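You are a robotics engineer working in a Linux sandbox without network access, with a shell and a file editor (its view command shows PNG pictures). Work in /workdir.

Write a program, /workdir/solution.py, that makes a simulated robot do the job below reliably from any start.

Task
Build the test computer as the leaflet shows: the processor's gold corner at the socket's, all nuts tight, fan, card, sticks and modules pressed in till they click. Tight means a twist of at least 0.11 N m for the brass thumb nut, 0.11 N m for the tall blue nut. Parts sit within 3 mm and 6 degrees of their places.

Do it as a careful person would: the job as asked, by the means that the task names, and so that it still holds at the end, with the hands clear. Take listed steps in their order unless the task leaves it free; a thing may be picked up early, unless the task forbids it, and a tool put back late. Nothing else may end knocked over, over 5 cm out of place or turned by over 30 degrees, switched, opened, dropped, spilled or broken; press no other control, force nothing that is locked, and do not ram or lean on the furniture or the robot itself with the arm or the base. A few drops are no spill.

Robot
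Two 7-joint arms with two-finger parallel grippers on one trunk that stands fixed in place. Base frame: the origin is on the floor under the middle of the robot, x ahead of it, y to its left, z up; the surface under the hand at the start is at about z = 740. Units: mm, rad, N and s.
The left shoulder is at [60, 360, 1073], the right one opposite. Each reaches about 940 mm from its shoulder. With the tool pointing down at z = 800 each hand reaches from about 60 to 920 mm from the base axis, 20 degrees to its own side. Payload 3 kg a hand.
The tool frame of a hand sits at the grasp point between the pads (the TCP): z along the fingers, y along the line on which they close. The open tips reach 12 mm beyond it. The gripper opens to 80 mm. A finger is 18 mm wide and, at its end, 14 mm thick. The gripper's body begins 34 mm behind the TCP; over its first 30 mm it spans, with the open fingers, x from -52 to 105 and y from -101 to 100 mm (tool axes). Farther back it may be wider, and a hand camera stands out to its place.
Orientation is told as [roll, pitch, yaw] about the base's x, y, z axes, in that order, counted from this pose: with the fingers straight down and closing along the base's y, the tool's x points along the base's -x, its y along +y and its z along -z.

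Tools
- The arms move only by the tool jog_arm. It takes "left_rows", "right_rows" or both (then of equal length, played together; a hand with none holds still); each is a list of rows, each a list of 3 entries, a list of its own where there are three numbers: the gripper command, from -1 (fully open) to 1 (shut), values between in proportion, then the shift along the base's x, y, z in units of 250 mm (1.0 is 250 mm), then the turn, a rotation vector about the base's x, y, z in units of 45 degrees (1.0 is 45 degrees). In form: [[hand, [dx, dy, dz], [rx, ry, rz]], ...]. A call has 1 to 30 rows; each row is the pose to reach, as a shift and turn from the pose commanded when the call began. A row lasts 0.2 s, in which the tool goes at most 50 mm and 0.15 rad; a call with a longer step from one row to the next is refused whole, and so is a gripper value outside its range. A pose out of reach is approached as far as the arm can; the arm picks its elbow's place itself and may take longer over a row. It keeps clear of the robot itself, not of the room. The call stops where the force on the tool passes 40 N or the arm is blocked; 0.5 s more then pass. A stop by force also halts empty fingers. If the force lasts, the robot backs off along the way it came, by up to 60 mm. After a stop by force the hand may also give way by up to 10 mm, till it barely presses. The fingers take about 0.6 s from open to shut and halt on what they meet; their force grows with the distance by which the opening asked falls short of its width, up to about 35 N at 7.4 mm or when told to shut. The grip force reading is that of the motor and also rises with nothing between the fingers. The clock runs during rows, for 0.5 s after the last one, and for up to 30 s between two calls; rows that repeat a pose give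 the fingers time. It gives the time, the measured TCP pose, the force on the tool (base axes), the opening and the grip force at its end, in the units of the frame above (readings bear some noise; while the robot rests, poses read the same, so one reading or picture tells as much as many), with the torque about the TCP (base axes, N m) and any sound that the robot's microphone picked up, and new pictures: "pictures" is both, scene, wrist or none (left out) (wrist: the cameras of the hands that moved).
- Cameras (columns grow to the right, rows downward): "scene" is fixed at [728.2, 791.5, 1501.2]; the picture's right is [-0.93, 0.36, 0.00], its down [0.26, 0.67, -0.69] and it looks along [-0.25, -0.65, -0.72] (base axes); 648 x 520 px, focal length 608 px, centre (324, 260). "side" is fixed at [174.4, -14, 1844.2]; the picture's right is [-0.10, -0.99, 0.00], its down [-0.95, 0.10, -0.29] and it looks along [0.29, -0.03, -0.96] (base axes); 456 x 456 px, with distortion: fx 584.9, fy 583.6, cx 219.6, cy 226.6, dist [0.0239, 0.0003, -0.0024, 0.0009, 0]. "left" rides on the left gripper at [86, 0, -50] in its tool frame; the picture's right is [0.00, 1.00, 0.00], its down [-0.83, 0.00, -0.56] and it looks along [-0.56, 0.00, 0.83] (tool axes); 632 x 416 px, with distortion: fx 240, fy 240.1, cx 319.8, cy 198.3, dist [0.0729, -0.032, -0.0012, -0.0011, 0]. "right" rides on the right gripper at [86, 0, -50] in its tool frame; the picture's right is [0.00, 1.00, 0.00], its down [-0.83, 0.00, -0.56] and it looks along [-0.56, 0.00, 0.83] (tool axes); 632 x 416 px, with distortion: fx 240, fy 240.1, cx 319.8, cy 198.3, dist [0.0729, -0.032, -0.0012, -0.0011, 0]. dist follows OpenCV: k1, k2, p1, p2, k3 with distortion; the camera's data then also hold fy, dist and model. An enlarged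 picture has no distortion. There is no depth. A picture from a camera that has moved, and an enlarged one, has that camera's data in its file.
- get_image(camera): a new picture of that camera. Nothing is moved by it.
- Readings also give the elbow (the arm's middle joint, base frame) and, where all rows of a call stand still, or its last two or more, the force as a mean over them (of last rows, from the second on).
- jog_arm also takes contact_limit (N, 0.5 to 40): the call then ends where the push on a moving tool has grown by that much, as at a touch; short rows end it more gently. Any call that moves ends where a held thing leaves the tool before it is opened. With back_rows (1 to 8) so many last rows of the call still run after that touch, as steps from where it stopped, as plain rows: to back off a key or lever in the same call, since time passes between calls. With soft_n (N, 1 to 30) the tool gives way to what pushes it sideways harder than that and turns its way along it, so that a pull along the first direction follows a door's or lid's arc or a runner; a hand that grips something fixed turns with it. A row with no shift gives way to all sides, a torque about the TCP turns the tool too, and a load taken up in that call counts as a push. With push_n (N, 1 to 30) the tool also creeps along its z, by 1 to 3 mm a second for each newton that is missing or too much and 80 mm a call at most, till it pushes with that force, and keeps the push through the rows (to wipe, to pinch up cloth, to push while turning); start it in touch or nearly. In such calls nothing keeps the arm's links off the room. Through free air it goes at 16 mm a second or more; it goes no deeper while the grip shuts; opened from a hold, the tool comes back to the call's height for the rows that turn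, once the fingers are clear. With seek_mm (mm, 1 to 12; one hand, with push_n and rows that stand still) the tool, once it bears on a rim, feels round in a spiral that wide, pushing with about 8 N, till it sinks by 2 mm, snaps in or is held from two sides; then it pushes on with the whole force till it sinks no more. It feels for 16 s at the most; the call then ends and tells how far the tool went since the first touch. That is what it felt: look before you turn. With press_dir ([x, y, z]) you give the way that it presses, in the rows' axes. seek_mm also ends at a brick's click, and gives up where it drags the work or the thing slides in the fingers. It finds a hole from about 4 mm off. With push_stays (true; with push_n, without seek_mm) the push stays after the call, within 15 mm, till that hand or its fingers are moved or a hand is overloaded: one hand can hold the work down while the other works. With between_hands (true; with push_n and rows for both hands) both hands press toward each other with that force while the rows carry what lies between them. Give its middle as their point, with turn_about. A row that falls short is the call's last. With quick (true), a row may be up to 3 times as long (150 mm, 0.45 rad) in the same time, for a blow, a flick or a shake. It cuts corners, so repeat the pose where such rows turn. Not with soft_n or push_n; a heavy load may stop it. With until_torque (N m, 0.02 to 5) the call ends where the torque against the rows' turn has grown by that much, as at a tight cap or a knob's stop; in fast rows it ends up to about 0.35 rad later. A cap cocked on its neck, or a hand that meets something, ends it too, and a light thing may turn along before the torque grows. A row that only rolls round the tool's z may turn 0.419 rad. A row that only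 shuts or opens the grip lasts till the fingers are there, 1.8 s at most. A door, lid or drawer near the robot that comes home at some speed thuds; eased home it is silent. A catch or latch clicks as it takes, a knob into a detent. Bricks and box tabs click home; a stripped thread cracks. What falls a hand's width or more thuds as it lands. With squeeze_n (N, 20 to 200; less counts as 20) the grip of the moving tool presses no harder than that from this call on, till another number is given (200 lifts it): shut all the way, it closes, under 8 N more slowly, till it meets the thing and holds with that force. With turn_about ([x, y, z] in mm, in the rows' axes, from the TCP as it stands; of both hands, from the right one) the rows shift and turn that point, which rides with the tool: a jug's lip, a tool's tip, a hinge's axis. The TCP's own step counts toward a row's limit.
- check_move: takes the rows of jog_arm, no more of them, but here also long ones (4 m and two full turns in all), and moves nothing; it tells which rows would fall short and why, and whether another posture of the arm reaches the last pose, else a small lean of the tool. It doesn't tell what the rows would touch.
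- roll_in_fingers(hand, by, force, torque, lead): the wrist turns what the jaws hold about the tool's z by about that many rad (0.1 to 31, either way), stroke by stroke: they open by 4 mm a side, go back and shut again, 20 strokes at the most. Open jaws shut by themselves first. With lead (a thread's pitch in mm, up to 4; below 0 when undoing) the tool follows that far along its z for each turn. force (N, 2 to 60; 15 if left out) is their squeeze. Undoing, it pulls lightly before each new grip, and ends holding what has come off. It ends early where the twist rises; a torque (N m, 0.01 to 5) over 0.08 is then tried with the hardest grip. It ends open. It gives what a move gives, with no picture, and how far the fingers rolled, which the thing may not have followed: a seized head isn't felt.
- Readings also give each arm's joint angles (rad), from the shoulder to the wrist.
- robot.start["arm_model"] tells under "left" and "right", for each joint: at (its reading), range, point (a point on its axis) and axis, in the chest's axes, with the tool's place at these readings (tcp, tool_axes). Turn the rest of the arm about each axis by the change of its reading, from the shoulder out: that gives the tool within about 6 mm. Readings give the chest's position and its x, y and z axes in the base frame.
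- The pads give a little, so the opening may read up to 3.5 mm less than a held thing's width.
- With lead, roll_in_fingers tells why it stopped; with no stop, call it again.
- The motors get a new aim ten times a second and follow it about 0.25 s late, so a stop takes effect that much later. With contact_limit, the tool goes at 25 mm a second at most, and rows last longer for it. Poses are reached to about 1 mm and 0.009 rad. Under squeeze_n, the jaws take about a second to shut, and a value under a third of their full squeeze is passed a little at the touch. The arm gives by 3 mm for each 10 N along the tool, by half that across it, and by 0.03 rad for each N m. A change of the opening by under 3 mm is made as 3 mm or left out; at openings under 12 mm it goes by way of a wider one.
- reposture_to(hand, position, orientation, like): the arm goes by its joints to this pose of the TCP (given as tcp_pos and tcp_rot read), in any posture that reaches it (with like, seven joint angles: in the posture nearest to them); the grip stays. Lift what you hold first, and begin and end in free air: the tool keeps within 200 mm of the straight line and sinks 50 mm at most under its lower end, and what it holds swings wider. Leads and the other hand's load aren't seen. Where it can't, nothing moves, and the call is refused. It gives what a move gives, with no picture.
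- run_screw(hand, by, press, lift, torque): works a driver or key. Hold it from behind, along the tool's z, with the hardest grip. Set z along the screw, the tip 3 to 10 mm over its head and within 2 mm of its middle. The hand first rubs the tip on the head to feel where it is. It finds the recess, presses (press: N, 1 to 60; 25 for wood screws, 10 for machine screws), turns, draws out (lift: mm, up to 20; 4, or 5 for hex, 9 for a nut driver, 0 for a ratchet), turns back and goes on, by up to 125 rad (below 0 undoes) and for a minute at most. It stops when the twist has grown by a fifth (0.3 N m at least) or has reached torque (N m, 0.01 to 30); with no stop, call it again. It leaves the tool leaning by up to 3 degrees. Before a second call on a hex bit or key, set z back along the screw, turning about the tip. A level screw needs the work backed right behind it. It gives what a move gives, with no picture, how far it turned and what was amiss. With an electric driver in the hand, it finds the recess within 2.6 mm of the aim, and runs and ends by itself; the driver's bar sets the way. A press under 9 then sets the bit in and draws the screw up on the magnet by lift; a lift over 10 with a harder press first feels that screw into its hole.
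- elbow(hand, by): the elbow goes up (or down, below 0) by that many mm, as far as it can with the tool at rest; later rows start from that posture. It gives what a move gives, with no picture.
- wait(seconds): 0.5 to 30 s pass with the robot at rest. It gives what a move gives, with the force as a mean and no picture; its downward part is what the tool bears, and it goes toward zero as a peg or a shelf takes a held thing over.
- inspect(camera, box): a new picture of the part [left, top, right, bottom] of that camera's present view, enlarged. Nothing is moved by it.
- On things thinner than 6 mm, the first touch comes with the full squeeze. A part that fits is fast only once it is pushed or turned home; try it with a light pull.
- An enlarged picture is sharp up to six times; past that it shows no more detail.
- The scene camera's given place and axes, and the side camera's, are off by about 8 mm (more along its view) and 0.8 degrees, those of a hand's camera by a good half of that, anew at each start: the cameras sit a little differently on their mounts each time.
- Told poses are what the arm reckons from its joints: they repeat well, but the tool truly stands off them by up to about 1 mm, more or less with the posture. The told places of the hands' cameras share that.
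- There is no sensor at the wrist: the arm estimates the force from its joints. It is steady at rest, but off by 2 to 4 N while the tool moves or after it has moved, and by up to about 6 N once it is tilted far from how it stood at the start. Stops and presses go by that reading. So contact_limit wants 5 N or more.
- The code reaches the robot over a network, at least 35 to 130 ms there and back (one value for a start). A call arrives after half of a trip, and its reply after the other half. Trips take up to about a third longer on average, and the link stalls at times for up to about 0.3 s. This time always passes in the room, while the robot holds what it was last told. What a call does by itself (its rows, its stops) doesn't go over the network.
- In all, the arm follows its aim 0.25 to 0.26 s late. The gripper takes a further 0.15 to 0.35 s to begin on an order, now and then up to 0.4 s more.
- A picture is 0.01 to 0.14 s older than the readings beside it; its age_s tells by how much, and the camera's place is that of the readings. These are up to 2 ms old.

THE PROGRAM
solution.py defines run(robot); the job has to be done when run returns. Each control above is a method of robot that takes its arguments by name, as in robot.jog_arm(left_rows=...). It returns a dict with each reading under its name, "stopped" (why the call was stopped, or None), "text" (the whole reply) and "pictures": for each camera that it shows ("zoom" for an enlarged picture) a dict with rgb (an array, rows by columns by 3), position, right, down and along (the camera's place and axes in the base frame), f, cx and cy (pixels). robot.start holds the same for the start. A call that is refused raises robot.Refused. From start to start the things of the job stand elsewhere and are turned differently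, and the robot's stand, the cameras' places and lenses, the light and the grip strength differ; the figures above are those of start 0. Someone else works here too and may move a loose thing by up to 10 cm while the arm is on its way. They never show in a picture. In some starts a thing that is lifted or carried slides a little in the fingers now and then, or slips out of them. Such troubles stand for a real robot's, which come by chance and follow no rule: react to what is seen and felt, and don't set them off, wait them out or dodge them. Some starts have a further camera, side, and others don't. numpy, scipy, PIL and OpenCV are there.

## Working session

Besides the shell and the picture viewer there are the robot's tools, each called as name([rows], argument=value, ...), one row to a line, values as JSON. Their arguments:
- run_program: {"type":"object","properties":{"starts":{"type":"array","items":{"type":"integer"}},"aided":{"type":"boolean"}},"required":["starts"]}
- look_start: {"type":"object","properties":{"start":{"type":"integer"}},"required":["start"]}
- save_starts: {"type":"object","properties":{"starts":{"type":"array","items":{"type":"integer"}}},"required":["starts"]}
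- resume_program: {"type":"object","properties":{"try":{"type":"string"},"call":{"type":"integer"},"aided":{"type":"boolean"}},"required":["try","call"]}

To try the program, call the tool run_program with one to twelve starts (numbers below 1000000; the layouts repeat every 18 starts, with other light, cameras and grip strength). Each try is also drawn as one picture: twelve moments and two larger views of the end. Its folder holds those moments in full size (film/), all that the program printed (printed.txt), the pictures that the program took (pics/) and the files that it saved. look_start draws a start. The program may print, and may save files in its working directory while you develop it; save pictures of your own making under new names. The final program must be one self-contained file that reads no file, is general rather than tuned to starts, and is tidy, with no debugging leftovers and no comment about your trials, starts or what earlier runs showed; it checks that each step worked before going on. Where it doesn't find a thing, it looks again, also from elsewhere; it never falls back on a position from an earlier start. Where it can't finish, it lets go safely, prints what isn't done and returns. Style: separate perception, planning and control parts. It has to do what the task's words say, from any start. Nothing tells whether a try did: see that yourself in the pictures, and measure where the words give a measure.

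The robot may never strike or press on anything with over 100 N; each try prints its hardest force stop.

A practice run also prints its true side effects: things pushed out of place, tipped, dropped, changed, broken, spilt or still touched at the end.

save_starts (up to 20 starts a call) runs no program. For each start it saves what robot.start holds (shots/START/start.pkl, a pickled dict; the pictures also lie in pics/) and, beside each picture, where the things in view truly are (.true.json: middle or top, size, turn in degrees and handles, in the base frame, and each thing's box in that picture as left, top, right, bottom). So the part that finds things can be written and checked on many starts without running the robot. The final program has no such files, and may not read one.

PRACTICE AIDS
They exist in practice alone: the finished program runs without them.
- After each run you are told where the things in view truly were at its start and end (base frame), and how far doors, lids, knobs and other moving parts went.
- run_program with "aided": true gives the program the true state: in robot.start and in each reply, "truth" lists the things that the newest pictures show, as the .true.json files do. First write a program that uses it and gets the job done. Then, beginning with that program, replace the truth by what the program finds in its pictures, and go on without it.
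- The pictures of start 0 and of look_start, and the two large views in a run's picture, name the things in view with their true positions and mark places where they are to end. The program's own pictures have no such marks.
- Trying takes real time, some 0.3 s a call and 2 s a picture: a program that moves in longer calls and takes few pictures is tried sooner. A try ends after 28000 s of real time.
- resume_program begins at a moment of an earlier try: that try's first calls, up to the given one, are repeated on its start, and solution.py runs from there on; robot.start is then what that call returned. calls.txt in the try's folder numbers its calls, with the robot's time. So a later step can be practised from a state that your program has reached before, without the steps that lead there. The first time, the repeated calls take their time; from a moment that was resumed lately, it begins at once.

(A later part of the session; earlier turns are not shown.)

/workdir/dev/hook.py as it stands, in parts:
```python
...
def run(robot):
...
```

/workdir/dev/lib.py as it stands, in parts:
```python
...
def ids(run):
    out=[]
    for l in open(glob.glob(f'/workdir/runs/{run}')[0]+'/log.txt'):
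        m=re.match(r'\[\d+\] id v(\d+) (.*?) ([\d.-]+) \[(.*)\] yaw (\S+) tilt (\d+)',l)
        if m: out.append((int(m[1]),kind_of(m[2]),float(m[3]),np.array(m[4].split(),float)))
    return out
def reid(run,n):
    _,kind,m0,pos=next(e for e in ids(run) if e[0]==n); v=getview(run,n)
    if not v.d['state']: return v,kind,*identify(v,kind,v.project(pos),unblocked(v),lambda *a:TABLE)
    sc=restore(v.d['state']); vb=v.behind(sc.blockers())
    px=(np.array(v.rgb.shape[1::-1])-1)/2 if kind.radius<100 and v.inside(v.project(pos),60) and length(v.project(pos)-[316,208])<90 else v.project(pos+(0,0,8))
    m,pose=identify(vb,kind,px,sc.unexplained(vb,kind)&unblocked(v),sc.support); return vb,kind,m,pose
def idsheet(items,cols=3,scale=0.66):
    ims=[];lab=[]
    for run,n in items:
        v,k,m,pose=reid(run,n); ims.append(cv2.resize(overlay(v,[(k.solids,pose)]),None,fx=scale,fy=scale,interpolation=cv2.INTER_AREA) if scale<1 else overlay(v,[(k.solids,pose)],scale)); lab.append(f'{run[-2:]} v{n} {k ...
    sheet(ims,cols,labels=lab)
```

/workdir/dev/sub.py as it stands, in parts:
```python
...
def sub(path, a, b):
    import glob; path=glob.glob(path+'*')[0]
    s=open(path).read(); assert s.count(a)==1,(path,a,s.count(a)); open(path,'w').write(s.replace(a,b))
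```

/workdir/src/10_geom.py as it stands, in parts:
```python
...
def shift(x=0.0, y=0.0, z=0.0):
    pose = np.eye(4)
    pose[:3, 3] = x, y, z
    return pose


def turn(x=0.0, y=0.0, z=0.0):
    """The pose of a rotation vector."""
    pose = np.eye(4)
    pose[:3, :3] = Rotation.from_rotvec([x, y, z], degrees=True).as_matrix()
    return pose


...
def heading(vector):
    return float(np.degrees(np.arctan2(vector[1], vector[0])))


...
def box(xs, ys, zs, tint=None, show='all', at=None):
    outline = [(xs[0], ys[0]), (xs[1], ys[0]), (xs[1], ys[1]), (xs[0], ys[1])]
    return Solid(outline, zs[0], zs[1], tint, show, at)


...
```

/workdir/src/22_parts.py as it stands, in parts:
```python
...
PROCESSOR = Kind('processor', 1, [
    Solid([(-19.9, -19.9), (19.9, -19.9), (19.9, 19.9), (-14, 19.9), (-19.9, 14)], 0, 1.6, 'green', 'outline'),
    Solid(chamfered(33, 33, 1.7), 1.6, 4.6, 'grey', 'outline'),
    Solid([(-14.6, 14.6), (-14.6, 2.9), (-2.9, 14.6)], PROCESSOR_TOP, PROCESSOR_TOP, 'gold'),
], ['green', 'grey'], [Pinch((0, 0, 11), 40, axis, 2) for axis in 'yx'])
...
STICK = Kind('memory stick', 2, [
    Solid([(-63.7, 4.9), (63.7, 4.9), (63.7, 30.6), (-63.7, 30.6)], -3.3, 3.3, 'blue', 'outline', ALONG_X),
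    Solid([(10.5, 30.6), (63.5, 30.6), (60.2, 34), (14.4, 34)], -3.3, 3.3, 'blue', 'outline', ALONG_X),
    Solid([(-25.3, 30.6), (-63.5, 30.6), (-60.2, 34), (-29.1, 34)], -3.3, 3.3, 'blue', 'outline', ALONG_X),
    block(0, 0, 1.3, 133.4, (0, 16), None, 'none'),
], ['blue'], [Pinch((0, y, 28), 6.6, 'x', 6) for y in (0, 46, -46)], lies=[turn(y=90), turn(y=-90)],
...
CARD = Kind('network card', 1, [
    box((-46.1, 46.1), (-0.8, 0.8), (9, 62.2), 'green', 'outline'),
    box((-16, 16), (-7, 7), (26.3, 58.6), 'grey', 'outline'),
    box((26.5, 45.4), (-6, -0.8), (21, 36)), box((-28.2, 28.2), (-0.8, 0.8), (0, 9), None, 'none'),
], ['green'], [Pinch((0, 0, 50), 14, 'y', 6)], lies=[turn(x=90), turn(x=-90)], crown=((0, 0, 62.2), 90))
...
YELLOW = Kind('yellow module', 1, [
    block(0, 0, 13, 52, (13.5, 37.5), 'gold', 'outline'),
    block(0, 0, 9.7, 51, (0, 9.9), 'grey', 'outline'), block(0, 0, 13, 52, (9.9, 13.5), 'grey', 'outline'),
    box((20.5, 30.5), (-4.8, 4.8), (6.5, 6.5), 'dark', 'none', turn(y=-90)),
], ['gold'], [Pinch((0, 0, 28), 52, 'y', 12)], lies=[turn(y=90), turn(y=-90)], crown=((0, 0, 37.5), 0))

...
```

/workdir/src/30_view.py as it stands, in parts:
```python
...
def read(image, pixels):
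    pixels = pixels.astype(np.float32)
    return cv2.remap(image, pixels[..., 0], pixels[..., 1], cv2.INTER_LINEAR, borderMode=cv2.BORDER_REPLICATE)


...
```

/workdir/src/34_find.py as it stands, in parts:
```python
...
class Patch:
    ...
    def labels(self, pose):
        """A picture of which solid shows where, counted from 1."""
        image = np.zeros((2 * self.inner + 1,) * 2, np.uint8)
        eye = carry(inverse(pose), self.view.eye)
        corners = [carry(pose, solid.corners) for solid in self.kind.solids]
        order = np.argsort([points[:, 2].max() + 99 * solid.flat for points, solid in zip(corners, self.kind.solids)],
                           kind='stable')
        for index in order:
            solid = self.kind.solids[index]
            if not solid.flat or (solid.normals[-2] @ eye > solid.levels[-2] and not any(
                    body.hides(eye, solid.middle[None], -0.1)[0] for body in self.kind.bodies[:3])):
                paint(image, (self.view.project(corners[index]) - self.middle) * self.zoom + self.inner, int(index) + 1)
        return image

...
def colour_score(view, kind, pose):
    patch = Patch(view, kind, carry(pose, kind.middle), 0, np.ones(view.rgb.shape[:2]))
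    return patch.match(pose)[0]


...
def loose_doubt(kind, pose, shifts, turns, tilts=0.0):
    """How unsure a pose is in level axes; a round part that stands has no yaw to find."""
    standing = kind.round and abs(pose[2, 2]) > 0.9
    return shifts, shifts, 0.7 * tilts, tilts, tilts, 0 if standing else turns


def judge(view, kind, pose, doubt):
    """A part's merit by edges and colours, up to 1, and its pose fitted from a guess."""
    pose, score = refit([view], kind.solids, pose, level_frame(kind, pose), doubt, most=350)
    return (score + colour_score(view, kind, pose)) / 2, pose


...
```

```bash
cd /workdir; cat src/60_job.py dev/hook.py dev/lib.py dev/sub.py dev/t3.py dev/t2.py
```

```text
# ---------------------------------------------------------------------------
# The job
# ---------------------------------------------------------------------------

# Where the cameras look when they search the bench, about the tray's middle.
SEARCH_TARGETS = [(-40, -60), (-40, 200), (-60, 430), (-60, 680), (130, 690)]
TRAY_OUTLOOKS = [tool_pose((540, -300, 1060), 0, 22), tool_pose((600, -220, 1080), 0, 15),
                 tool_pose((500, -380, 1040), 30, 22)]
MOST_TROUBLES = 10


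def get_ready(hands):
    """Calibrate both cameras and find the tray; gives the scene."""
    for hand in hands.values():
        for x in (560, 470, 520):
            hand.go(tool_pose((x, 300 * hand.arm.sign, 970), 0, 15))
            if hand.calibrate() > 0.35:
                break
    hand = hands['right']
    for outlook in TRAY_OUTLOOKS:
        hand.go(outlook)
        tray = find_tray(hand.view(), hand.view)
        if tray is not None:
            return Scene(tray)
    raise Trouble('the parts tray is not to be seen')


class Job:
    """Takes the leaflet's steps in their order."""

    def __init__(self, link, hands, scene):
        self.scene, self.hands = scene, hands
        self.handling = Handling(link, hands, scene)
        self.planner = self.handling.planner
        self.searches = 0

    def open_places(self, places):
        return [place for place in places if not (self.scene.at(place) and self.scene.at(place).done)]

    def build(self):
        self.search(lambda: False)
        if not self.scene.of(FRAME) and not self.search(lambda: self.scene.of(FRAME)):
            raise Trouble('the frame is not to be seen')
        for places in STEPS:
            self.take_step(places)

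    def take_step(self, places):
        troubles = moves = 0
        while self.open_places(places):
            try:
                moves += 1
                self.advance(self.open_places(places))
            except Trouble as trouble:
                troubles += 1
                print(f'Trouble: {trouble}.')
                if troubles >= MOST_TROUBLES:
                    raise
                self.recover(trouble)
            if moves > 40:
                raise Trouble(f'the {places[0].kind.name} does not get to its place')

    def advance(self, places):
        """Do the next thing that these places need."""
        seated = next(filter(None, map(self.scene.at, places)), None)
        if seated and seated.place.fixing == 'screw':
            self.handling.screw_home(seated)
        elif seated:
            self.handling.press_home(seated)
        else:
            self.handling.carry_out(self.next_transfer(places))

    def next_transfer(self, places):
        kind = places[0].kind
        if not self.scene.loose(kind):
            self.search_lost(kind)
        transfer = self.planner.delivery(places)
        for thing in self.scene.loose(kind):
            transfer = transfer if transfer.thing else self.planner.clearing(thing)
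        for board in self.scene.loose(BOARD):
            if not self.scene.loose(kind):
                transfer = self.planner.removal(board, board.middle)
        if not transfer.thing:
            raise Trouble(f'no {kind.name} can be brought to its place')
        return transfer

    def search(self, enough):
        """Look the bench over, each time from other places, till enough is found."""
        yaw, offset, distance = [(0, 0, 350), (-60, 60, 290), (60, -60, 290), (0, 110, 250)][self.searches % 4]
        self.searches += 1
        targets = SEARCH_TARGETS[::-1 if self.planner.busy_side == 'left' else 1]
        for x, y in targets:
            if not enough():
                self.handling.look_around(self.handling.look_at(carry(self.scene.tray, (x, y + offset, 0)), distance, yaw=yaw))
        return bool(enough())

    def search_lost(self, kind):
        """Look where a part was last lost, else everywhere; a mainboard that may cover it comes first."""
        if self.scene.lost_at is not None:
            spot, self.scene.lost_at = self.scene.lost_at, None
            self.handling.look_around(self.handling.look_at((*spot[:2], TABLE), 270))
        elif self.scene.loose(BOARD) and self.searches == 1:
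            self.scene.lost_at = self.scene.loose(BOARD)[0].middle
            self.searches += 1
            return
        if not self.scene.loose(kind):
            self.search(lambda: self.scene.loose(kind))

    def recover(self, trouble):
        """Get the hand clear of the work, and find the build anew if it has moved."""
        hand = self.hands[self.planner.busy_side]
        if hand.position[2] < TABLE + 150:
            hand.go(shift(z=45) @ hand.aim, step=10, contact_limit=15)

    def finish(self):
        for hand in self.hands.values():
            self.handling.follow_route(hand, REST_POSES[hand.side])


def run(robot):
    link = Link(robot)
    hands = {side: Hand(link, side) for side in ('left', 'right')}
    undone = [place for places in STEPS for place in places]
    try:
        job = Job(link, hands, get_ready(hands))
        try:
            job.build()
        finally:
            undone = job.open_places(undone)
            job.finish()
    except Trouble as trouble:
        print(f'Stopped: {trouble}.')
    print('Not done: ' + ', '.join(place.kind.name for place in undone) if undone else 'The computer is built.')


# ---- development hooks (not part of the final program) ----
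import pickle as _pk, os as _os, time as _time, sys as _sys, json as _json
np.set_printoptions(precision=2,suppress=True,linewidth=200)
cv2.setNumThreads(1)
_LOG=open('log.txt','a',buffering=1); _N=[0,0]; _os.makedirs('views',exist_ok=True); _T0=_time.time()
def dbg(*a): print(' '.join(' '.join(map(str,(f'[{_N[1]}]',*a))).split()),file=_LOG)
def six(T): return np.r_[T[:3,3],Rotation.from_matrix(T[:3,:3]).as_rotvec(degrees=True)]
def tl(T): return f'({T[0,3]:.0f},{T[1,3]:.0f},{T[2,3]:.0f} y{heading(T[:3,1])-90:.0f} p{np.degrees(np.arcsin(np.clip(T[2,0],-1,1))):.0f})'
_call=Link.call; _S=['left']; _G={}
def _logged(self,control,**kw):
    try: r=_call(self,control,**kw)
    except Trouble as e: dbg('REFUSED',e); raise
    _N[1]+=1; _G['link']=self
    if control!='inspect':
        side=kw.get('hand') or ('left' if 'left_rows' in kw else 'right' if 'right_rows' in kw else _S[0]); _S[0]=side
        o={k:v for k,v in kw.items() if not k.endswith('rows') and k not in('pictures','hand','press_dir')}
        rows=kw.get(side+'_rows')
        extra=[l for l in r['text'].split('\n') if l.strip() and 'joints allow' not in l and not l.startswith(('time_s','left_','right_','chest','truth'))]
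        if side+'_tcp_pos' in r:
            x=' | '.join(extra)
            for u,w in(('the force on the tool changed by as much as was asked','TOUCH'),("; the commanded pose now lies on the row's line, as far along as the tool got",''),('; the commanded pose is now the measured one',''),(' (left hand)',''),(' (right hand)',''),('stopped in ',''),('tool went since the first touch','went'),('it sank and bears again, or is held from two sides','SANK/HELD')): x=x.replace(u,w)
            f=lambda v,n=1:' '.join(f'{t:.{n}f}' for t in v)
            print(f'[{_N[1]}]',side[0],'' if rows else control,f'{len(rows)}r g{40*(1-rows[-1][0]):.0f}' if rows else '',' '.join(f'{k[:7]}={v}' for k,v in o.items()),'>',f(r[side+'_tcp_pos']),'|',f(np.degrees(r[side+'_tcp_rot'])),'| F',f(r[side+'_ft_force'],0),'T',f(r[side+'_wrist_torque'],2),'w',r[side+'_grip_width'],'E',f(r[side+'_elbow'][1:],0),x[:400],file=_LOG)
    return r
Link.call=_logged
_snap=Hand.snap
def _kept(self,points=None):
    p=_snap(self,points); _N[0]+=1
    f=_sys._getframe(2); tag=f.f_code.co_name
    if tag.startswith('<'): tag=f.f_back.f_code.co_name
    d={k:p[k] for k in('f','cx','cy','position','right','down','along')}
    sc=_G.get('scene')
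    d.update(png=cv2.imencode('.jpg',p['rgb'],[1,97,cv2.IMWRITE_JPEG_SAMPLING_FACTOR,cv2.IMWRITE_JPEG_SAMPLING_FACTOR_444])[1],cam=self.side,pose=self.pose,mount=self.mount,balance=self.balance,w=self.width,tag=tag,call=_N[1],truth=self.link.readings.get('truth'),state=sc and _state(sc))
    _pk.dump(d,open(f'views/{_N[0]:03d}.pkl','wb'))
    return p
Hand.snap=_kept
_PL=[FRAME_PLACE]+[p for ps in STEPS for p in ps]
def _state(sc): return dict(tray=sc.tray,seen=np.packbits(sc.seen),things=[(t.kind.name,t.pose,_PL.index(t.place) if t.place else None,t.done) for t in sc.things])
def _restore(d):
    sc=Scene(d['tray']); sc.seen=np.unpackbits(d['seen'])[:len(sc.seen)]>0
    for n,pose,pl,done in d['things']:
        t=Thing(next(k for k in KINDS if k.name==n),pose); t.place=None if pl is None else _PL[pl]; t.done=done; sc.things.append(t)
    return sc
def _wrap(owner,name,after,before=None):
    get=(lambda:owner[name]) if isinstance(owner,dict) else (lambda:getattr(owner,name)); f=get()
    def g(*a,**k):
        b=before(*a,**k) if before else None
        r=f(*a,**k); after(r,b,*a,**k); return r
    owner.__setitem__(name,g) if isinstance(owner,dict) else setattr(owner,name,g)
_g=globals(); _nop=lambda *a,**k:None
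_wrap(Scene,'__init__',lambda r,b,s,tray:(_G.update(scene=s),dbg('tray',six(tray))))
_wrap(Hand,'calibrate',lambda r,b,h:dbg('calib',h.side,round(r,2),six(inverse(CAMERA_MOUNT)@h.mount),h.balance))
_wrap(_g,'identify',lambda r,b,v,kind,*a:dbg('id',f'v{_N[0]}',kind.name,round(r[0],2),r[1][:3,3].round(1),'yaw',round(heading(r[1][:3,1])-90),'tilt',round(angle_between(r[1][:3,2],UP))))
_wrap(_g,'judge',lambda r,b,*a:_G.update(merit=r[0]))
_wrap(_g,'fit_shape',lambda r,b,*a,**k:_G.update(score=r[1]))
_wrap(_g,'find_again',lambda r,b,h,sc,t:dbg('again',f'v{_N[0]}',t.kind.name,r,round(_G['merit'],2),'d',(t.pose-b)[:3,3].round(1),turn_between(b,t.pose).round(1)),lambda h,sc,t:t.pose)
_wrap(_g,'measure_build',lambda r,b,h,sc,*a:dbg('build',f'v{_N[0]}',r,round(_G['score'],2),six(sc.base.pose),'d',(sc.base.pose-b)[:2,3]),lambda h,sc,*a:sc.base.pose)
_wrap(_g,'measure_seated',lambda r,b,h,sc,t,*a:dbg('seated',f'v{_N[0]}',t.kind.name,round(r[0],2),six(inverse(min(alike(t.kind,sc.pose_of(t.place)),key=lambda p:length(turn_between(p,r[1]))))@r[1]).round(1)))
_wrap(Load,'sight',lambda r,b,s,*a:dbg('sight',f'v{_N[0]}',s.thing.kind.name,round(r[1],2),six(r[0]@inverse(getattr(s,'first_sight',s.taken))).round(1)))
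_wrap(Handling,'height',lambda r,b,s,load,goal:dbg('height',load.thing.kind.name,round(r,1),'xy',((load.hand.pose@load.pose)-goal)[:2,3].round(1)))
_wrap(Handling,'proves_tight',lambda r,b,*a:dbg('proof',r))
_wrap(Setting,'sweep',lambda r,b,*a:dbg('sweep',round(r.cost,1),r.side,r.hold and r.hold.tool[2,3],r.first and round(r.first),r.last and round(r.last)))
def _tr(s,t): dbg('TRANSFER',t.thing.kind.name,t.pick.side,round(t.cost,1),tl(t.pick.tool),'->',tl(t.put.tool),'PLACE' if t.place else 'ASIDE',t.hold.tool[:3,3].round(1))
_wrap(Handling,'carry_out',_nop,_tr)
def _adv(job,places):
    dbg('==',places[0].kind.name,len(places),f"sim {job.handling.link.readings['time_s']:.0f} real {_time.time()-_T0:.0f} cpu {_time.process_time():.0f}")
    _pk.dump(dict(scene=_state(job.scene),hands={s:(h.mount,h.balance,h.opening,h.aim) for s,h in job.hands.items()},busy=job.planner.busy_side,searches=job.searches,lost=job.scene.lost_at,
      start={k:v for k,v in job.handling.link.robot.start.items() if k in('arm_model','chest position')},lens={s:h.lens for s,h in job.hands.items()} if not _os.path.exists('states') else None),
      open((_os.makedirs('states',exist_ok=True) or 'states')+f'/{_N[1]:04d}.pkl','wb'))
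_wrap(Job,'advance',_nop,_adv)
_wrap(Job,'recover',_nop,lambda j,t:dbg('TROUBLE',t))
_CFG=_json.load(open('/workdir/dev/cfg.json')); _run=run
def run(robot):
    if 'arm_model' in robot.start:
        if _CFG.get('stop'): STEPS[_CFG['stop']-1:]=[]
        _run(robot)
        if 'scene' in _G: _pk.dump(_state(_G['scene']),open('end.pkl','wb'))
        dbg('END',f"sim {_G['link'].readings['time_s']:.0f} real {_time.time()-_T0:.0f} cpu {_time.process_time():.0f}"); return
    import glob
    folder=glob.glob(f"/workdir/runs/{_CFG['try']}")[0]; files=sorted(glob.glob(folder+'/states/*.pkl'))
    first=_pk.load(open(files[0],'rb')); d=_pk.load(open(f"{folder}/states/{_CFG['call']:04d}.pkl",'rb'))
    robot.start={**first['start'],**robot.start,'pictures':first['lens']}
    link=Link(robot); hands={s:Hand(link,s) for s in('left','right')}
    for s,h in hands.items(): h.mount,h.balance,h.opening,h.aim=d['hands'][s]
    job=Job(link,hands,_restore(d['scene'])); job.planner.busy_side=d['busy']; job.searches=d['searches']; job.scene.lost_at=d['lost']
    if _CFG.get('stop'): STEPS[_CFG['stop']-1:]=[]
    try:
        for places in STEPS: job.take_step(places)
    except Trouble as e: print('Stopped',e)
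    job.finish()
import glob,pickle,sys,time
for _f in sorted(glob.glob('/workdir/src/*.py')): exec(compile(open(_f).read(),_f,'exec'))
np.set_printoptions(precision=2,suppress=True,linewidth=200)
def load(run): return pickle.load(open(glob.glob(f'/workdir/runs/{run}')[0]+'/log.pkl','rb'))
def told(p):
    M=np.array([p['right'],p['down'],p['along']]).T; u,s,v=np.linalg.svd(M); T=np.eye(4); T[:3,:3]=u@v; T[:3,3]=p['position']; return T
def tcp(p):
    T=np.eye(4); T[:3,:3]=p['R']; T[:3,3]=p['tcp']; return T
NOM=np.eye(4); NOM[:3,:3]=np.array([[0,1,0],[-np.cos(np.radians(34)),0,-np.sin(np.radians(34))],[-np.sin(np.radians(34)),0,np.cos(np.radians(34))]]).T; NOM[:3,3]=86,0,-50
def six(T): return np.r_[T[:3,3],Rotation.from_matrix(T[:3,:3]).as_rotvec(degrees=True)]
def overlay(view,items,scale=1,gamma=0.7,crop=None):
    im=(255*(np.clip(view.rgb,0,255)/255)**gamma).astype(np.uint8)[...,::-1].copy()
    im=cv2.resize(im,None,fx=scale,fy=scale,interpolation=cv2.INTER_CUBIC)
    for solids,pose in items:
        P,N,t,o=edge_points(solids,pose,view,900)
        for q,k in zip(view.project(carry(pose,P)),t):
            q=(q+0.5)*scale-0.5
            im[int(round(q[1])),int(round(q[0]))]=(0,0,255) if k else (255,0,255)
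            if scale>1.4: cv2.circle(im,(int(q[0]*16),int(q[1]*16)),10,(0,0,255) if k else (255,0,255),-1,cv2.LINE_AA,4)
    if crop: im=im[int(crop[1]*scale):int(crop[3]*scale),int(crop[0]*scale):int(crop[2]*scale)]
    return im
def sheet(ims,cols,name='/workdir/v/a.png',labels=None):
    h=max(i.shape[0] for i in ims); w=max(i.shape[1] for i in ims); rows=(len(ims)+cols-1)//cols
    o=np.zeros((rows*h,cols*w,3),np.uint8)
    for k,i in enumerate(ims):
        i=i.copy()
        if labels: cv2.putText(i,str(labels[k]),(3,14),0,0.5,(0,255,255),1)
        o[(k//cols)*h:(k//cols)*h+i.shape[0],(k%cols)*w:(k%cols)*w+i.shape[1]]=i
    cv2.imwrite(name,o)
def ray(view,uv):
    f=(np.array(uv,float)-view.centre)/view.focal
    return view.camera[:3,:3]@np.r_[f,1]
def onplane(view,uv,axis,val,pose=np.eye(4)):
    B=inverse(pose); e=carry(B,view.eye); r=B[:3,:3]@ray(view,uv)
    return e+r*(val-e[axis])/r[axis]
def measure(make,par,sets,free,its=5,reach=(1.5,1.0,0.7,0.5,0.5,0.5,0.5,0.5),prior=1.0,verbose=True):
    """make(par,extra)->solids; sets: list of dict(views=[(view,extra)],pose,doubt). Joint fit of dimensions and poses."""
    par=dict(par); p0=dict(par); nf=len(free)
    for it in range(its):
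        H=np.eye(nf)*prior; b=np.array([p0[k]-par[k] for k in free],float)*prior; keep=[]; errs=[]; cache={}
        for S in sets:
            basis=np.diag(np.array(S['doubt'],float))[np.array(S['doubt'])>0]
            Js,Ks,es,ws=[],[],[],[]
            for v,x in S['views']:
                if x not in cache: cache[x]=(make(par,x),[make({**par,k:par[k]+0.01},x) for k in free])
                sol,alts=cache[x]
                ev=Evidence(sol,S['pose'],v,reach[it]*3,700)
                if len(ev.points)<5: continue
                e,s=ev.nearest(S['pose'],max(reach[it]*ev.scale*0.6,0.8))
                K=np.zeros((len(e),nf))
                for o in set(ev.owner):
                    m=ev.owner==o; P=ev.points[m]; a=sol[o].starts; d=sol[o].ends-a
                    t=np.clip(np.einsum('pek,ek->pe',P[:,None]-a,d)/np.maximum((d*d).sum(1),1e-9),0,1)
                    i=np.linalg.norm(a+t[...,None]*d-P[:,None],axis=2).argmin(1); t=t[np.arange(len(P)),i]
                    for k,alt in enumerate(alts):
                        Q=alt[o].starts[i]+(alt[o].ends-alt[o].starts)[i]*t[:,None]
                        K[m,k]=np.sum((v.project(carry(S['pose'],Q))-ev.pixels[m])*ev.normals[m],1)/0.01
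                Js.append(ev.rates(S['pose'],basis) if len(basis) else np.zeros((len(e),0))); Ks.append(K); es.append(e)
                ws.append(s/(1+(e/max(reach[it]*ev.scale*0.5,0.8))**2)**2)
                errs.append(e[s>0.4])
            J,K,e,w=np.vstack(Js),np.vstack(Ks),np.concatenate(es),np.concatenate(ws)
            A=np.linalg.inv(J.T@(J*w[:,None])+np.eye(len(basis))*1.0); B=J.T@(K*w[:,None]); c=J.T@(w*e)
            H+=K.T@(K*w[:,None])-B.T@A@B; b+=K.T@(w*e)-B.T@A@c; keep.append((S,basis,A,B,c))
        d=np.linalg.solve(H,b) if nf else np.zeros(0)
        for k,x in zip(free,d): par[k]+=x
        for S,basis,A,B,c in keep:
            if len(basis): S['pose']=nudged(S['pose'],(A@(c-B@d))@basis)
    sd=np.sqrt(np.diag(np.linalg.inv(H))) if nf else []
    if verbose: print('rms',round(1.48*np.median(abs(np.concatenate(errs))),2),' '.join(f'{k}={par[k]:.2f}'+('?' if s>0.3 else '') for k,s in zip(free,sd)))
    return par
def ba_mount(t,r):
    T=NOM@turn(*r); T[:3,3]+=t; return T
BA={4:((4.68,4.73,-4.21),(0.44,-0.68,0.06)),22:((-8.24,-1.07,1.8),(0.24,-0.48,0.27)),9:((-1.23,4.23,0.98),(-0.58,-0.48,0.42))}
def getview(run,n):
    d=pickle.load(open(glob.glob(f'/workdir/runs/{run}')[0]+f'/views/{n:03d}.pkl','rb')); d['rgb']=cv2.imdecode(d['png'],1)
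    v=View(d,d['pose']@d['mount'],d['balance'],[(finger_solids(d['w'])+HAND_BODY[:1],d['pose'])]); v.d=d; return v
def allviews(run,tag=None):
    n=len(glob.glob(glob.glob(f'/workdir/runs/{run}')[0]+'/views/*.pkl')); V=[getview(run,i+1) for i in range(n)]
    return [v for v in V if tag is None or v.d['tag']==tag]
def show(v,scale=1,gamma=0.7): return overlay(v,[],scale,gamma)
def tri(pairs):
    A=np.zeros((3,3));b=np.zeros(3)
    for v,uv in pairs:
        r=unit(ray(v,uv)); M=np.eye(3)-np.outer(r,r); A+=M; b+=M@v.eye
    return np.linalg.solve(A,b)
def ortho(v,pose,xs,ys,z,S,gamma=0.6,grid=10):
    X,Y=np.meshgrid(np.arange(xs[1],xs[0],-1/S),np.arange(ys[1],ys[0],-1/S),indexing='ij')
    im=read(v.rgb,v.project(carry(pose,np.stack([X,Y,np.full_like(X,z)],-1))))
    im=(255*(np.clip(im,0,255)/255)**gamma).astype('u1')[...,::-1].copy()
    if grid:
        for x in range(int(np.ceil(xs[0]/grid))*grid,int(xs[1])+1,grid):
            r=int(round((xs[1]-x)*S)); cv2.line(im,(0,r),(8,r),(0,0,255)); cv2.putText(im,str(x),(9,r+4),0,0.35,(0,0,255))
            for y in range(int(np.ceil(ys[0]/grid))*grid,int(ys[1])+1,grid): cv2.circle(im,(int(round((ys[1]-y)*S)),r),1,(0,0,255),-1)
        for y in range(int(np.ceil(ys[0]/grid))*grid,int(ys[1])+1,grid):
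            c=int(round((ys[1]-y)*S)); cv2.putText(im,str(y),(c-10,12),0,0.35,(0,0,255))
    return im
def old005(i):
    p=load('005_start0')[i]; m=MOUNT0[p['cam']]; v=View(p,tcp(p)@m,(.98,.98,1.045),[(finger_solids(80)+HAND_BODY[:1],tcp(p))]); return v
MOUNT0={'left':getview('010*',7).d['mount'],'right':getview('010*',24).d['mount']}
import re
def kind_of(n): return next(k for k in KINDS+[TRAY] if k.name.startswith(n))
_PL=[FRAME_PLACE]+[p for ps in STEPS for p in ps]
def restore(d):
    sc=Scene(d['tray']); sc.seen=np.unpackbits(d['seen'])[:len(sc.seen)]>0
    for n,pose,pl,done in d['things']:
        t=Thing(kind_of(n),pose); t.place=None if pl is None else _PL[pl]; t.done=done; sc.things.append(t)
    return sc
def ids(run):
    out=[]
    for l in open(glob.glob(f'/workdir/runs/{run}')[0]+'/log.txt'):
        m=re.match(r'\[\d+\] id v(\d+) (.*?) ([\d.-]+) \[(.*)\] yaw (\S+) tilt (\d+)',l)
        if m: out.append((int(m[1]),kind_of(m[2]),float(m[3]),np.array(m[4].split(),float)))
    return out
def reid(run,n):
    _,kind,m0,pos=next(e for e in ids(run) if e[0]==n); v=getview(run,n)
    if not v.d['state']: return v,kind,*identify(v,kind,v.project(pos),unblocked(v),lambda *a:TABLE)
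    sc=restore(v.d['state']); vb=v.behind(sc.blockers())
    px=(np.array(v.rgb.shape[1::-1])-1)/2 if kind.radius<100 and v.inside(v.project(pos),60) and length(v.project(pos)-[316,208])<90 else v.project(pos+(0,0,8))
    m,pose=identify(vb,kind,px,sc.unexplained(vb,kind)&unblocked(v),sc.support); return vb,kind,m,pose
def idsheet(items,cols=3,scale=0.66):
    ims=[];lab=[]
    for run,n in items:
        v,k,m,pose=reid(run,n); ims.append(cv2.resize(overlay(v,[(k.solids,pose)]),None,fx=scale,fy=scale,interpolation=cv2.INTER_AREA) if scale<1 else overlay(v,[(k.solids,pose)],scale)); lab.append(f'{run[-2:]} v{n} {k.name[:6]} {m:.2f} c{colour_score(v,k,pose):.2f}')
    sheet(ims,cols,labels=lab)
import os; os.chdir('/workdir/src')
def sub(path, a, b):
    import glob; path=glob.glob(path+'*')[0]
    s=open(path).read(); assert s.count(a)==1,(path,a,s.count(a)); open(path,'w').write(s.replace(a,b))
exec(open('/workdir/dev/lib.py').read())
s=pickle.load(open('/workdir/shots/0/start.pkl','rb')); arms={k:Arm(s,k) for k in('left','right')}
tray,th,seen=pickle.load(open('/workdir/dev/scene2.pkl','rb')); sc=Scene(tray)
for n,p in th: sc.things.append(Thing(next(k for k in KINDS if k.name==n),p))
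t0=time.time(); P=Planner(sc,arms); print(time.time()-t0); S=P.setting(); print(time.time()-t0, len(body_skin()),len(finger_skin(14.,22.)))
for x,y in SEARCH_TARGETS:
    st=S.vantage(carry(tray,(x,y,0)),350); print(st.cost,st.side,six(st.tool@DOWNWARD),round(time.time()-t0,2))
    print([p[:3,3].round() for p in S.route(st.side,REST_POSES[st.side],st.tool,body_skin())])
exec(open('/workdir/dev/t1.py').read().split("if __name__")[0])
FOUND=0.47
for s in map(int,sys.argv[1:]):
    V,truth=survey(s)
    sc=Scene(find_tray(V[0],lambda p:V[0]))
    for v in V: sc.take_in(v,lambda p:v)
    miss=[k.name for k in KINDS if len(sc.of(k))<k.count]
    print(s%18,'MISS',miss,'F',[six(inverse(sc.tray)@t.pose)[[0,1,5]].round() for t in sc.of(FRAME)],[(t.kind.name[:3],round(heading(t.pose[:3,1])-90),t.pose[2,:3].round(1)) for t in sc.things if t.kind is YELLOW or (t.kind in(STICK,CARD,PROCESSOR) and t.pose[1,1]<0.9)],flush=True)
    pickle.dump((dict(tray=sc.tray,seen=np.packbits(sc.seen),things=[(t.kind.name,t.pose,0 if t.place else None,False) for t in sc.things]),truth),open(f'/workdir/dev/scene{s%18}.pkl','wb'))
```

```bash
cd /workdir; cat dev/lay.py; python3 dev/lay.py | cut -c1-260; cat dev/ids.py; ls runs | tail -12; ls shots | head -30
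```

```text
exec(open('/workdir/dev/t1.py').read().split("if __name__")[0])
for s in range(36,54):
    V,truth=survey(s); T={}
    for t in truth: T.setdefault(t['name'],[]).append(t)
    if s==36: print(truth[0]); print(list(T))
    out=[]
    for n,ts in T.items():
        k=[a for a in('mainboard','spacer','brass','blue nut','sink fan','heat sink','yellow','frame','processor') if a in n]
        if not k: continue
        u=[]
        for t in ts:
            if all(length(np.array(t['centre'])-q['centre'])>3 for q in u): u.append(t)
        out.append(k[0][:5]+' '+' '.join(f"({t['centre'][0]:.0f},{t['centre'][1]:.0f}"+(f" y{t['yaw']+90:.0f}" if k[0] not in('spacer','brass','frame','processor') else '')+(f" t{t['tilt']:.0f}" if t['tilt']>2 else '')+')' for t in u))
    print(s%18,*sorted(out))
{'name': 'small mainboard', 'centre': [594.0, 414.0, 769.0], 'size': [212.0, 170.0, 31.0], 'yaw': 40.0, 'tilt': 6, 'foot_top_z': [740.0, 797.0]}
['small mainboard', 'orange board spacer', 'small processor', 'heat sink', 'brass thumb nut', 'tall blue nut', 'white sink fan', 'blue memory stick', 'green network card']
0 blue  (430,-81 y74 t81) (448,-34 y-58 t81) brass (549,182) (439,43) (458,104) (499,10) heat  (474,-277 y-12) mainb (594,414 y130 t6) proce (573,-160) sink  (564,-283 y207) space (519,255) (687,189) (483,198)
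1 blue  (466,-64 y-20) (462,-150 y175 t81) brass (447,271) (469,164) (464,20) (506,41) heat  (548,-500 y159) mainb (542,294 y204 t7) proce (573,-210) sink  (572,-297 y9) space (570,160) (439,121) yello (623,-370 y0)
2 blue  (499,-122 y-12 t81) (482,-179 y221 t81) brass (559,161) (485,51) (428,-22) (484,102) heat  (464,-296 y269) mainb (699,326 y9 t10) proce (574,-211) sink  (571,-314 y4) space (495,168) (468,384) (430,31) (515,222)
3 blue  (448,-56 y22) (422,-146 y261 t81) brass (443,108) (457,69) (409,60) (455,-9) heat  (417,-283 y49) mainb (484,242 y80) proce (523,-210) sink  (520,-300 y0) space (677,195) (553,365) (407,341)
4 blue  (466,41 y211 t81) (524,-103 y81 t81) brass (601,200) (511,40) (499,175) (560,98) heat  (513,-330 y199) mainb (658,381 y250) proce (623,-160) sink  (622,-226 y-8) space (674,184) (560,170) (482,265) (807,385)
5 blue  (502,-46 y129 t81) (510,-99 y124 t81) brass (471,164) (466,128) (519,82) (535,15) heat  (510,-237 y101) mainb (582,303 y-71 t6) proce (623,-160) sink  (620,-250 y0) space (637,204) (557,412) (524,385) (610,451)
6 blue  (451,-181 y45 t81) (365,-121 y166 t81) brass (504,94) (457,48) (446,-36) (415,43) heat  (408,-328 y215) mainb (454,246 y179 t6) proce (523,-260) sink  (524,-376 y-3) space (568,76) (404,114) (669,200) (383,6)
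7 blue  (462,-149 y125 t81) (404,-156 y180 t81) brass (389,-23) (392,23) (449,27) (417,-87) heat  (411,-292 y5) mainb (517,312 y-20 t6) proce (528,-259) sink  (495,-368 y167) space (399,89) (693,225) (546,96)
8 blue  (538,-131 y-28 t81) (598,-181 y108 t81) brass (567,227) (524,73) (582,-121) (599,-71) heat  (574,-272 y179) mainb (738,298 y183) proce (674,-213) sink  (665,-309 y2) space (593,97) (541,351) (549,-62)
9 blue  (460,-129 y269 t81) (474,-216 y-69 t81) brass (480,39) (471,-85) (526,83) (494,-26) heat  (468,-356 y169) mainb (581,295 y-64) proce (575,-260) sink  (571,-326 y-3) space (459,115) (525,176) (534,126)
10 blue  (538,-187 y156 t81) (587,-312 y82 t81) brass (683,43) (546,-130) (602,-32) (590,-177) heat  (558,-427 y180) mainb (740,210 y88) proce (673,-310) sink  (671,-378 y0) space (597,26) (626,264) (611,70) (553,-62)
11 blue  (447,31 y5) (390,-49 y-61 t81) brass (480,211) (400,48) (455,85) (389,-2) heat  (473,-421 y98) mainb (537,365 y219) proce (522,-161) sink  (492,-238 y-19) space (713,328) (440,237) yello (580,-374 y80 t101)
12 blue  (556,-30 y165 t81) (530,-157 y33 t81) brass (499,139) (606,152) (504,4) (506,63) heat  (508,-360 y11) mainb (619,321 y167 t11) proce (623,-210) sink  (623,-296 y-5) space (482,307) (536,162) yello (673,-370 y0)
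13 blue  (456,-76 y200 t81) (443,-134 y91 t81) brass (509,67) (465,60) (504,-18) (489,-131) heat  (466,-242 y163) mainb (541,238 y-86 t7) proce (573,-210) sink  (564,-337 y196) space (467,395) (421,15) (632,146) (485,132)
14 blue  (601,-60 y265 t81) (585,-193 y197 t81) brass (557,25) (601,66) (600,-4) (539,-70) heat  (564,-420 y99) mainb (745,339 y176 t8) proce (673,-210) sink  (675,-305 y6) space (615,377) (592,342) (540,183) (576,407)
15 blue  (555,29 y29) (498,-76 y89 t81) brass (558,-40) (631,136) (492,57) (510,1) heat  (510,-349 y182) mainb (536,302 y-11 t6) proce (623,-210) sink  (604,-310 y141) space (552,213) (752,157) (705,130)
16 blue  (392,-78 y221 t81) (456,-86 y241 t81) brass (502,179) (456,76) (398,39) (407,-15) heat  (444,-196 y6) mainb (540,478 y46 t4) proce (523,-160) sink  (525,-264 y-5) space (447,398) (417,127) (680,253) (560,178)
17 blue  (547,-29 y203 t81) (496,-149 y-41 t81) brass (499,208) (490,87) (495,-54) (554,93) heat  (521,-254 y190) mainb (617,428 y235 t7) proce (623,-160) sink  (612,-265 y3) space (642,190) (476,325) (552,347) (559,169)
import glob,sys,re,pickle
for d in sorted(sum((glob.glob(f'/workdir/runs/{a}') for a in sys.argv[1:]),[])):
    L=open(d+'/log.txt').read().split('\n'); ok={};bad=[]
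    for l in L:
        m=re.match(r'\[\d+\] id (v\d+) (.*?) ([\d.-]+) \[(.*)\] yaw (\S+) tilt (\d+)',l)
        if m:
            if float(m[3])>0.5: ok.setdefault(m[2][:4],[]).append(m[3][1:]+(f't{m[6]}' if m[6]!='0' else ''))
            elif float(m[3])>0.33: bad.append(f'{m[2][:4]}{m[3][1:]}{m[1]}')
    print(d[-7:],' '.join(f"{k}{''.join(v)}" for k,v in ok.items()),'| REJ',*bad,'| n',sum(' id ' in l for l in L),[l.split()[3] for l in L if 'calib' in l],*[l for l in L if 'END' in l or 'TROUBLE' in l])
012_start0
013_start0
014_start0
015_start0
016_start0
017_start0
018_start54
018_start55
018_start56
018_start57
018_start58
018_start59
0
1
10
11
12
13
14
15
16
17
2
3
4
5
6
7
8
9
```

View /workdir/start0/pics/000_scene.png

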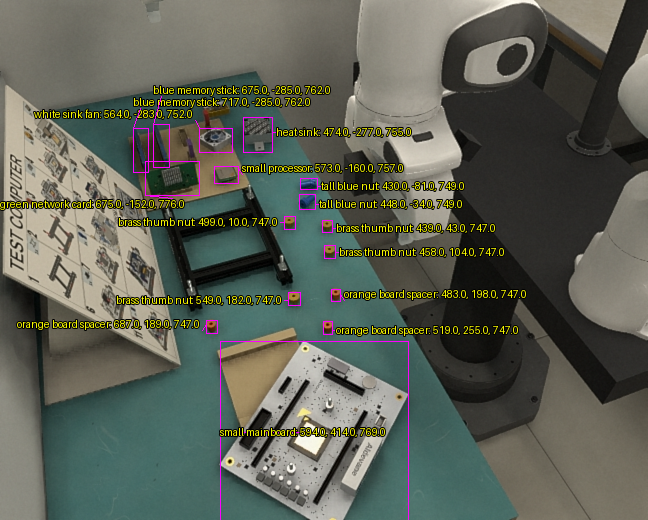

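```bash
cd /workdir; grep -h " id .*\(yellow\|memory\|network\|processor\)" runs/018_start5[458]/log.txt | cut -c1-150; cat > /tmp/a.py <<'E'
exec(open('/workdir/dev/lib.py').read())
items=[]
for run in('018_start54','018_start55','018_start58'):
    for n,k,m,p in ids(run):
        if k in(YELLOW,STICK,CARD) and m>0.4: items.append((run,n))
idsheet(items,4,0.6)
E
python3 /tmp/a.py
```

```text
[24] id v11 memory stick 0.39 [ 715.1 -283.7 745. ] yaw 0 tilt 0
[25] id v12 memory stick 0.18 [452.4 -40.4 740. ] yaw -211 tilt 0
[26] id v13 memory stick 0.19 [452.2 -40.2 740. ] yaw -211 tilt 0
[27] id v14 memory stick 0.4 [ 715.1 -283.8 745. ] yaw 0 tilt 0
[28] id v15 yellow module 0.51 [ 532.2 -422.5 746.5] yaw -267 tilt 90
[41] id v27 memory stick 0.27 [ 716.4 -299.9 745. ] yaw -180 tilt 0
[42] id v28 memory stick 0.28 [ 717.6 -303.9 745. ] yaw 2 tilt 0
[53] id v37 network card 0.62 [ 675.8 -153. 745. ] yaw 0 tilt 0
[54] id v38 processor 0.76 [ 573.5 -159.8 754. ] yaw 0 tilt 0
[24] id v11 memory stick 0.37 [ 715.4 -333.8 745. ] yaw 0 tilt 0
[25] id v12 memory stick 0.37 [ 715.4 -333.7 745. ] yaw 0 tilt 0
[26] id v13 memory stick 0.28 [ 464.8 -115.1 740. ] yaw -184 tilt 0
[27] id v14 yellow module 0.53 [ 621.7 -367.8 745. ] yaw 0 tilt 0
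[31] id v18 processor 0.23 [ 686.4 -188.9 745. ] yaw -180 tilt 0
[42] id v28 memory stick 0.27 [ 717.5 -363.2 745. ] yaw 2 tilt 0
[43] id v29 memory stick 0.26 [ 716.9 -364.3 745. ] yaw -179 tilt 0
[55] id v39 network card 0.59 [ 674.5 -200.7 745. ] yaw 0 tilt 0
[56] id v40 processor 0.7 [ 572.4 -208.5 754. ] yaw 0 tilt 0
[24] id v11 memory stick 0.43 [ 767.2 -284.7 745. ] yaw 0 tilt 0
[25] id v12 memory stick 0.42 [ 767.1 -284.8 745. ] yaw 0 tilt 0
[26] id v13 yellow module 0.63 [ 653.2 -352.5 745. ] yaw -168 tilt 0
[31] id v18 processor 0.22 [ 735.5 -138.6 745. ] yaw 90 tilt 0
[42] id v28 memory stick 0.28 [ 767. -299.2 745. ] yaw 1 tilt 0
[43] id v29 memory stick 0.28 [ 767.8 -303.8 745. ] yaw 2 tilt 0
[44] id v30 processor 0.75 [ 622.5 -159.9 754. ] yaw 0 tilt 0
[58] id v42 network card 0.62 [ 724.4 -152.5 745. ] yaw 0 tilt 0
```

View /workdir/v/a.png

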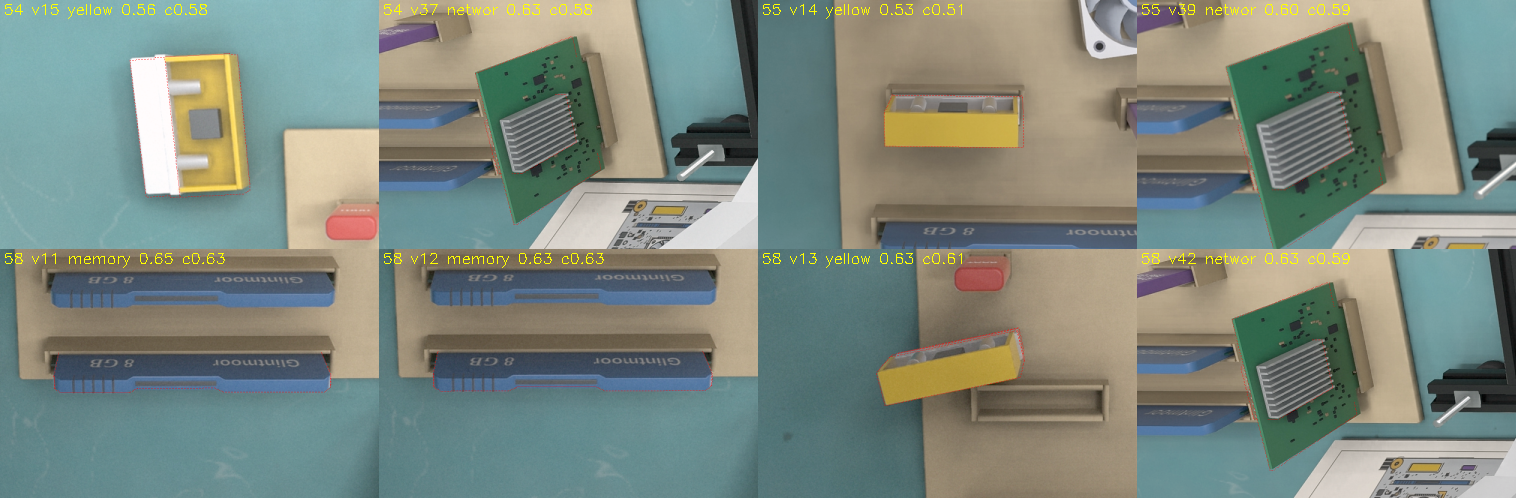

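```bash
cd /workdir; cat > /tmp/e.py <<'E'
exec(open('/workdir/dev/sub.py').read())
sub('22',"""    box((20.5, 30.5), (-4.8, 4.8), (6.5, 6.5), 'dark', 'none', turn(y=-90)),
""","""    box((14, 35.5), (-24, 24), (6.5, 6.5), None, 'none', turn(y=-90)),
    box((20.5, 30.5), (-4.8, 4.8), (6.5, 6.5), 'dark', 'none', turn(y=-90)),
""")
sub('34',"""        order = np.argsort([points[:, 2].max() + 99 * solid.flat for points, solid in zip(corners, self.kind.solids)],
                           kind='stable')
""","""        order = np.argsort([np.inf if solid.flat else points[:, 2].max()
                            for points, solid in zip(corners, self.kind.solids)], kind='stable')
""")
E
python3 /tmp/e.py; cat > /tmp/a.py <<'E'
exec(open('/workdir/dev/lib.py').read())
for run in('018_start54','018_start55','018_start56','018_start57','018_start58','018_start59'):
    for n,k,m,p in ids(run):
        if k in(YELLOW,STICK,CARD,PROCESSOR) and m>0.37:
            v,k,m,pose=reid(run,n); out=[]
            mid=shift(*k.middle)
            alts=[turn(z=a) for a in((0,90,180,270) if k is PROCESSOR else (0,180))]
            for a in alts:
                q=pose@a; mm,q=judge(v,k,q,loose_doubt(k,q,2,2)); out.append(f'{mm:.2f}/c{colour_score(v,k,q):.2f}')
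            print(run[-2:],n,k.name[:6],round(heading(pose[:3,1])-90),pose[2,:3].round(1),*out)
E
python3 /tmp/a.py
```

```text
54 11 memory 0 [0. 0. 1.] 0.60/c0.62 0.53/c0.60
54 14 memory 0 [0. 0. 1.] 0.61/c0.63 0.55/c0.61
54 15 yellow -267 [-1.  0.  0.] 0.63/c0.74 0.56/c0.59
54 37 networ 0 [0. 0. 1.] 0.60/c0.58 0.56/c0.58
54 38 proces 0 [0. 0. 1.] 0.75/c0.76 0.59/c0.56 0.59/c0.56 0.59/c0.56
55 14 yellow 0 [0. 0. 1.] 0.60/c0.70 0.50/c0.51
55 39 networ 0 [0. 0. 1.] 0.57/c0.59 0.53/c0.59
55 40 proces 0 [0. 0. 1.] 0.69/c0.75 0.52/c0.53 0.53/c0.55 0.53/c0.55
56 10 memory 0 [0. 0. 1.] 0.60/c0.60 0.54/c0.59
56 11 memory 0 [0. 0. 1.] 0.61/c0.59 0.55/c0.58
56 14 yellow 24 [1. 0. 0.] 0.65/c0.70 0.65/c0.69
56 36 proces 5 [0. 0. 1.] 0.76/c0.76 0.58/c0.54 0.57/c0.53 0.57/c0.54
56 48 networ -180 [0. 0. 1.] 0.57/c0.59 0.62/c0.59
57 11 memory 1 [0. 0. 1.] 0.67/c0.66 0.59/c0.64
57 12 memory 0 [0. 0. 1.] 0.65/c0.65 0.59/c0.64
57 13 yellow 41 [-1.  0.  0.] 0.60/c0.72 0.55/c0.62
57 32 proces 0 [0. 0. 1.] 0.78/c0.80 0.59/c0.57 0.60/c0.58 0.60/c0.58
57 39 networ -180 [0. 0. 1.] 0.55/c0.58 0.59/c0.58
58 11 memory 0 [0. 0. 1.] 0.62/c0.63 0.56/c0.62
58 12 memory 0 [0. 0. 1.] 0.61/c0.63 0.55/c0.62
58 13 yellow 12 [0. 0. 1.] 0.67/c0.75 0.60/c0.62
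58 30 proces 0 [0. 0. 1.] 0.76/c0.77 0.58/c0.55 0.58/c0.56 0.59/c0.56
58 42 networ 0 [0. 0. 1.] 0.60/c0.59 0.56/c0.59
59 15 yellow -3 [-1.  0.  0.] 0.69/c0.78 0.67/c0.73
59 32 networ 0 [0. 0. 1.] 0.49/c0.46 0.47/c0.47
59 40 networ 0 [0. 0. 1.] 0.59/c0.58 0.55/c0.58
59 41 proces 0 [0. 0. 1.] 0.72/c0.76 0.55/c0.54 0.56/c0.56 0.56/c0.56
```

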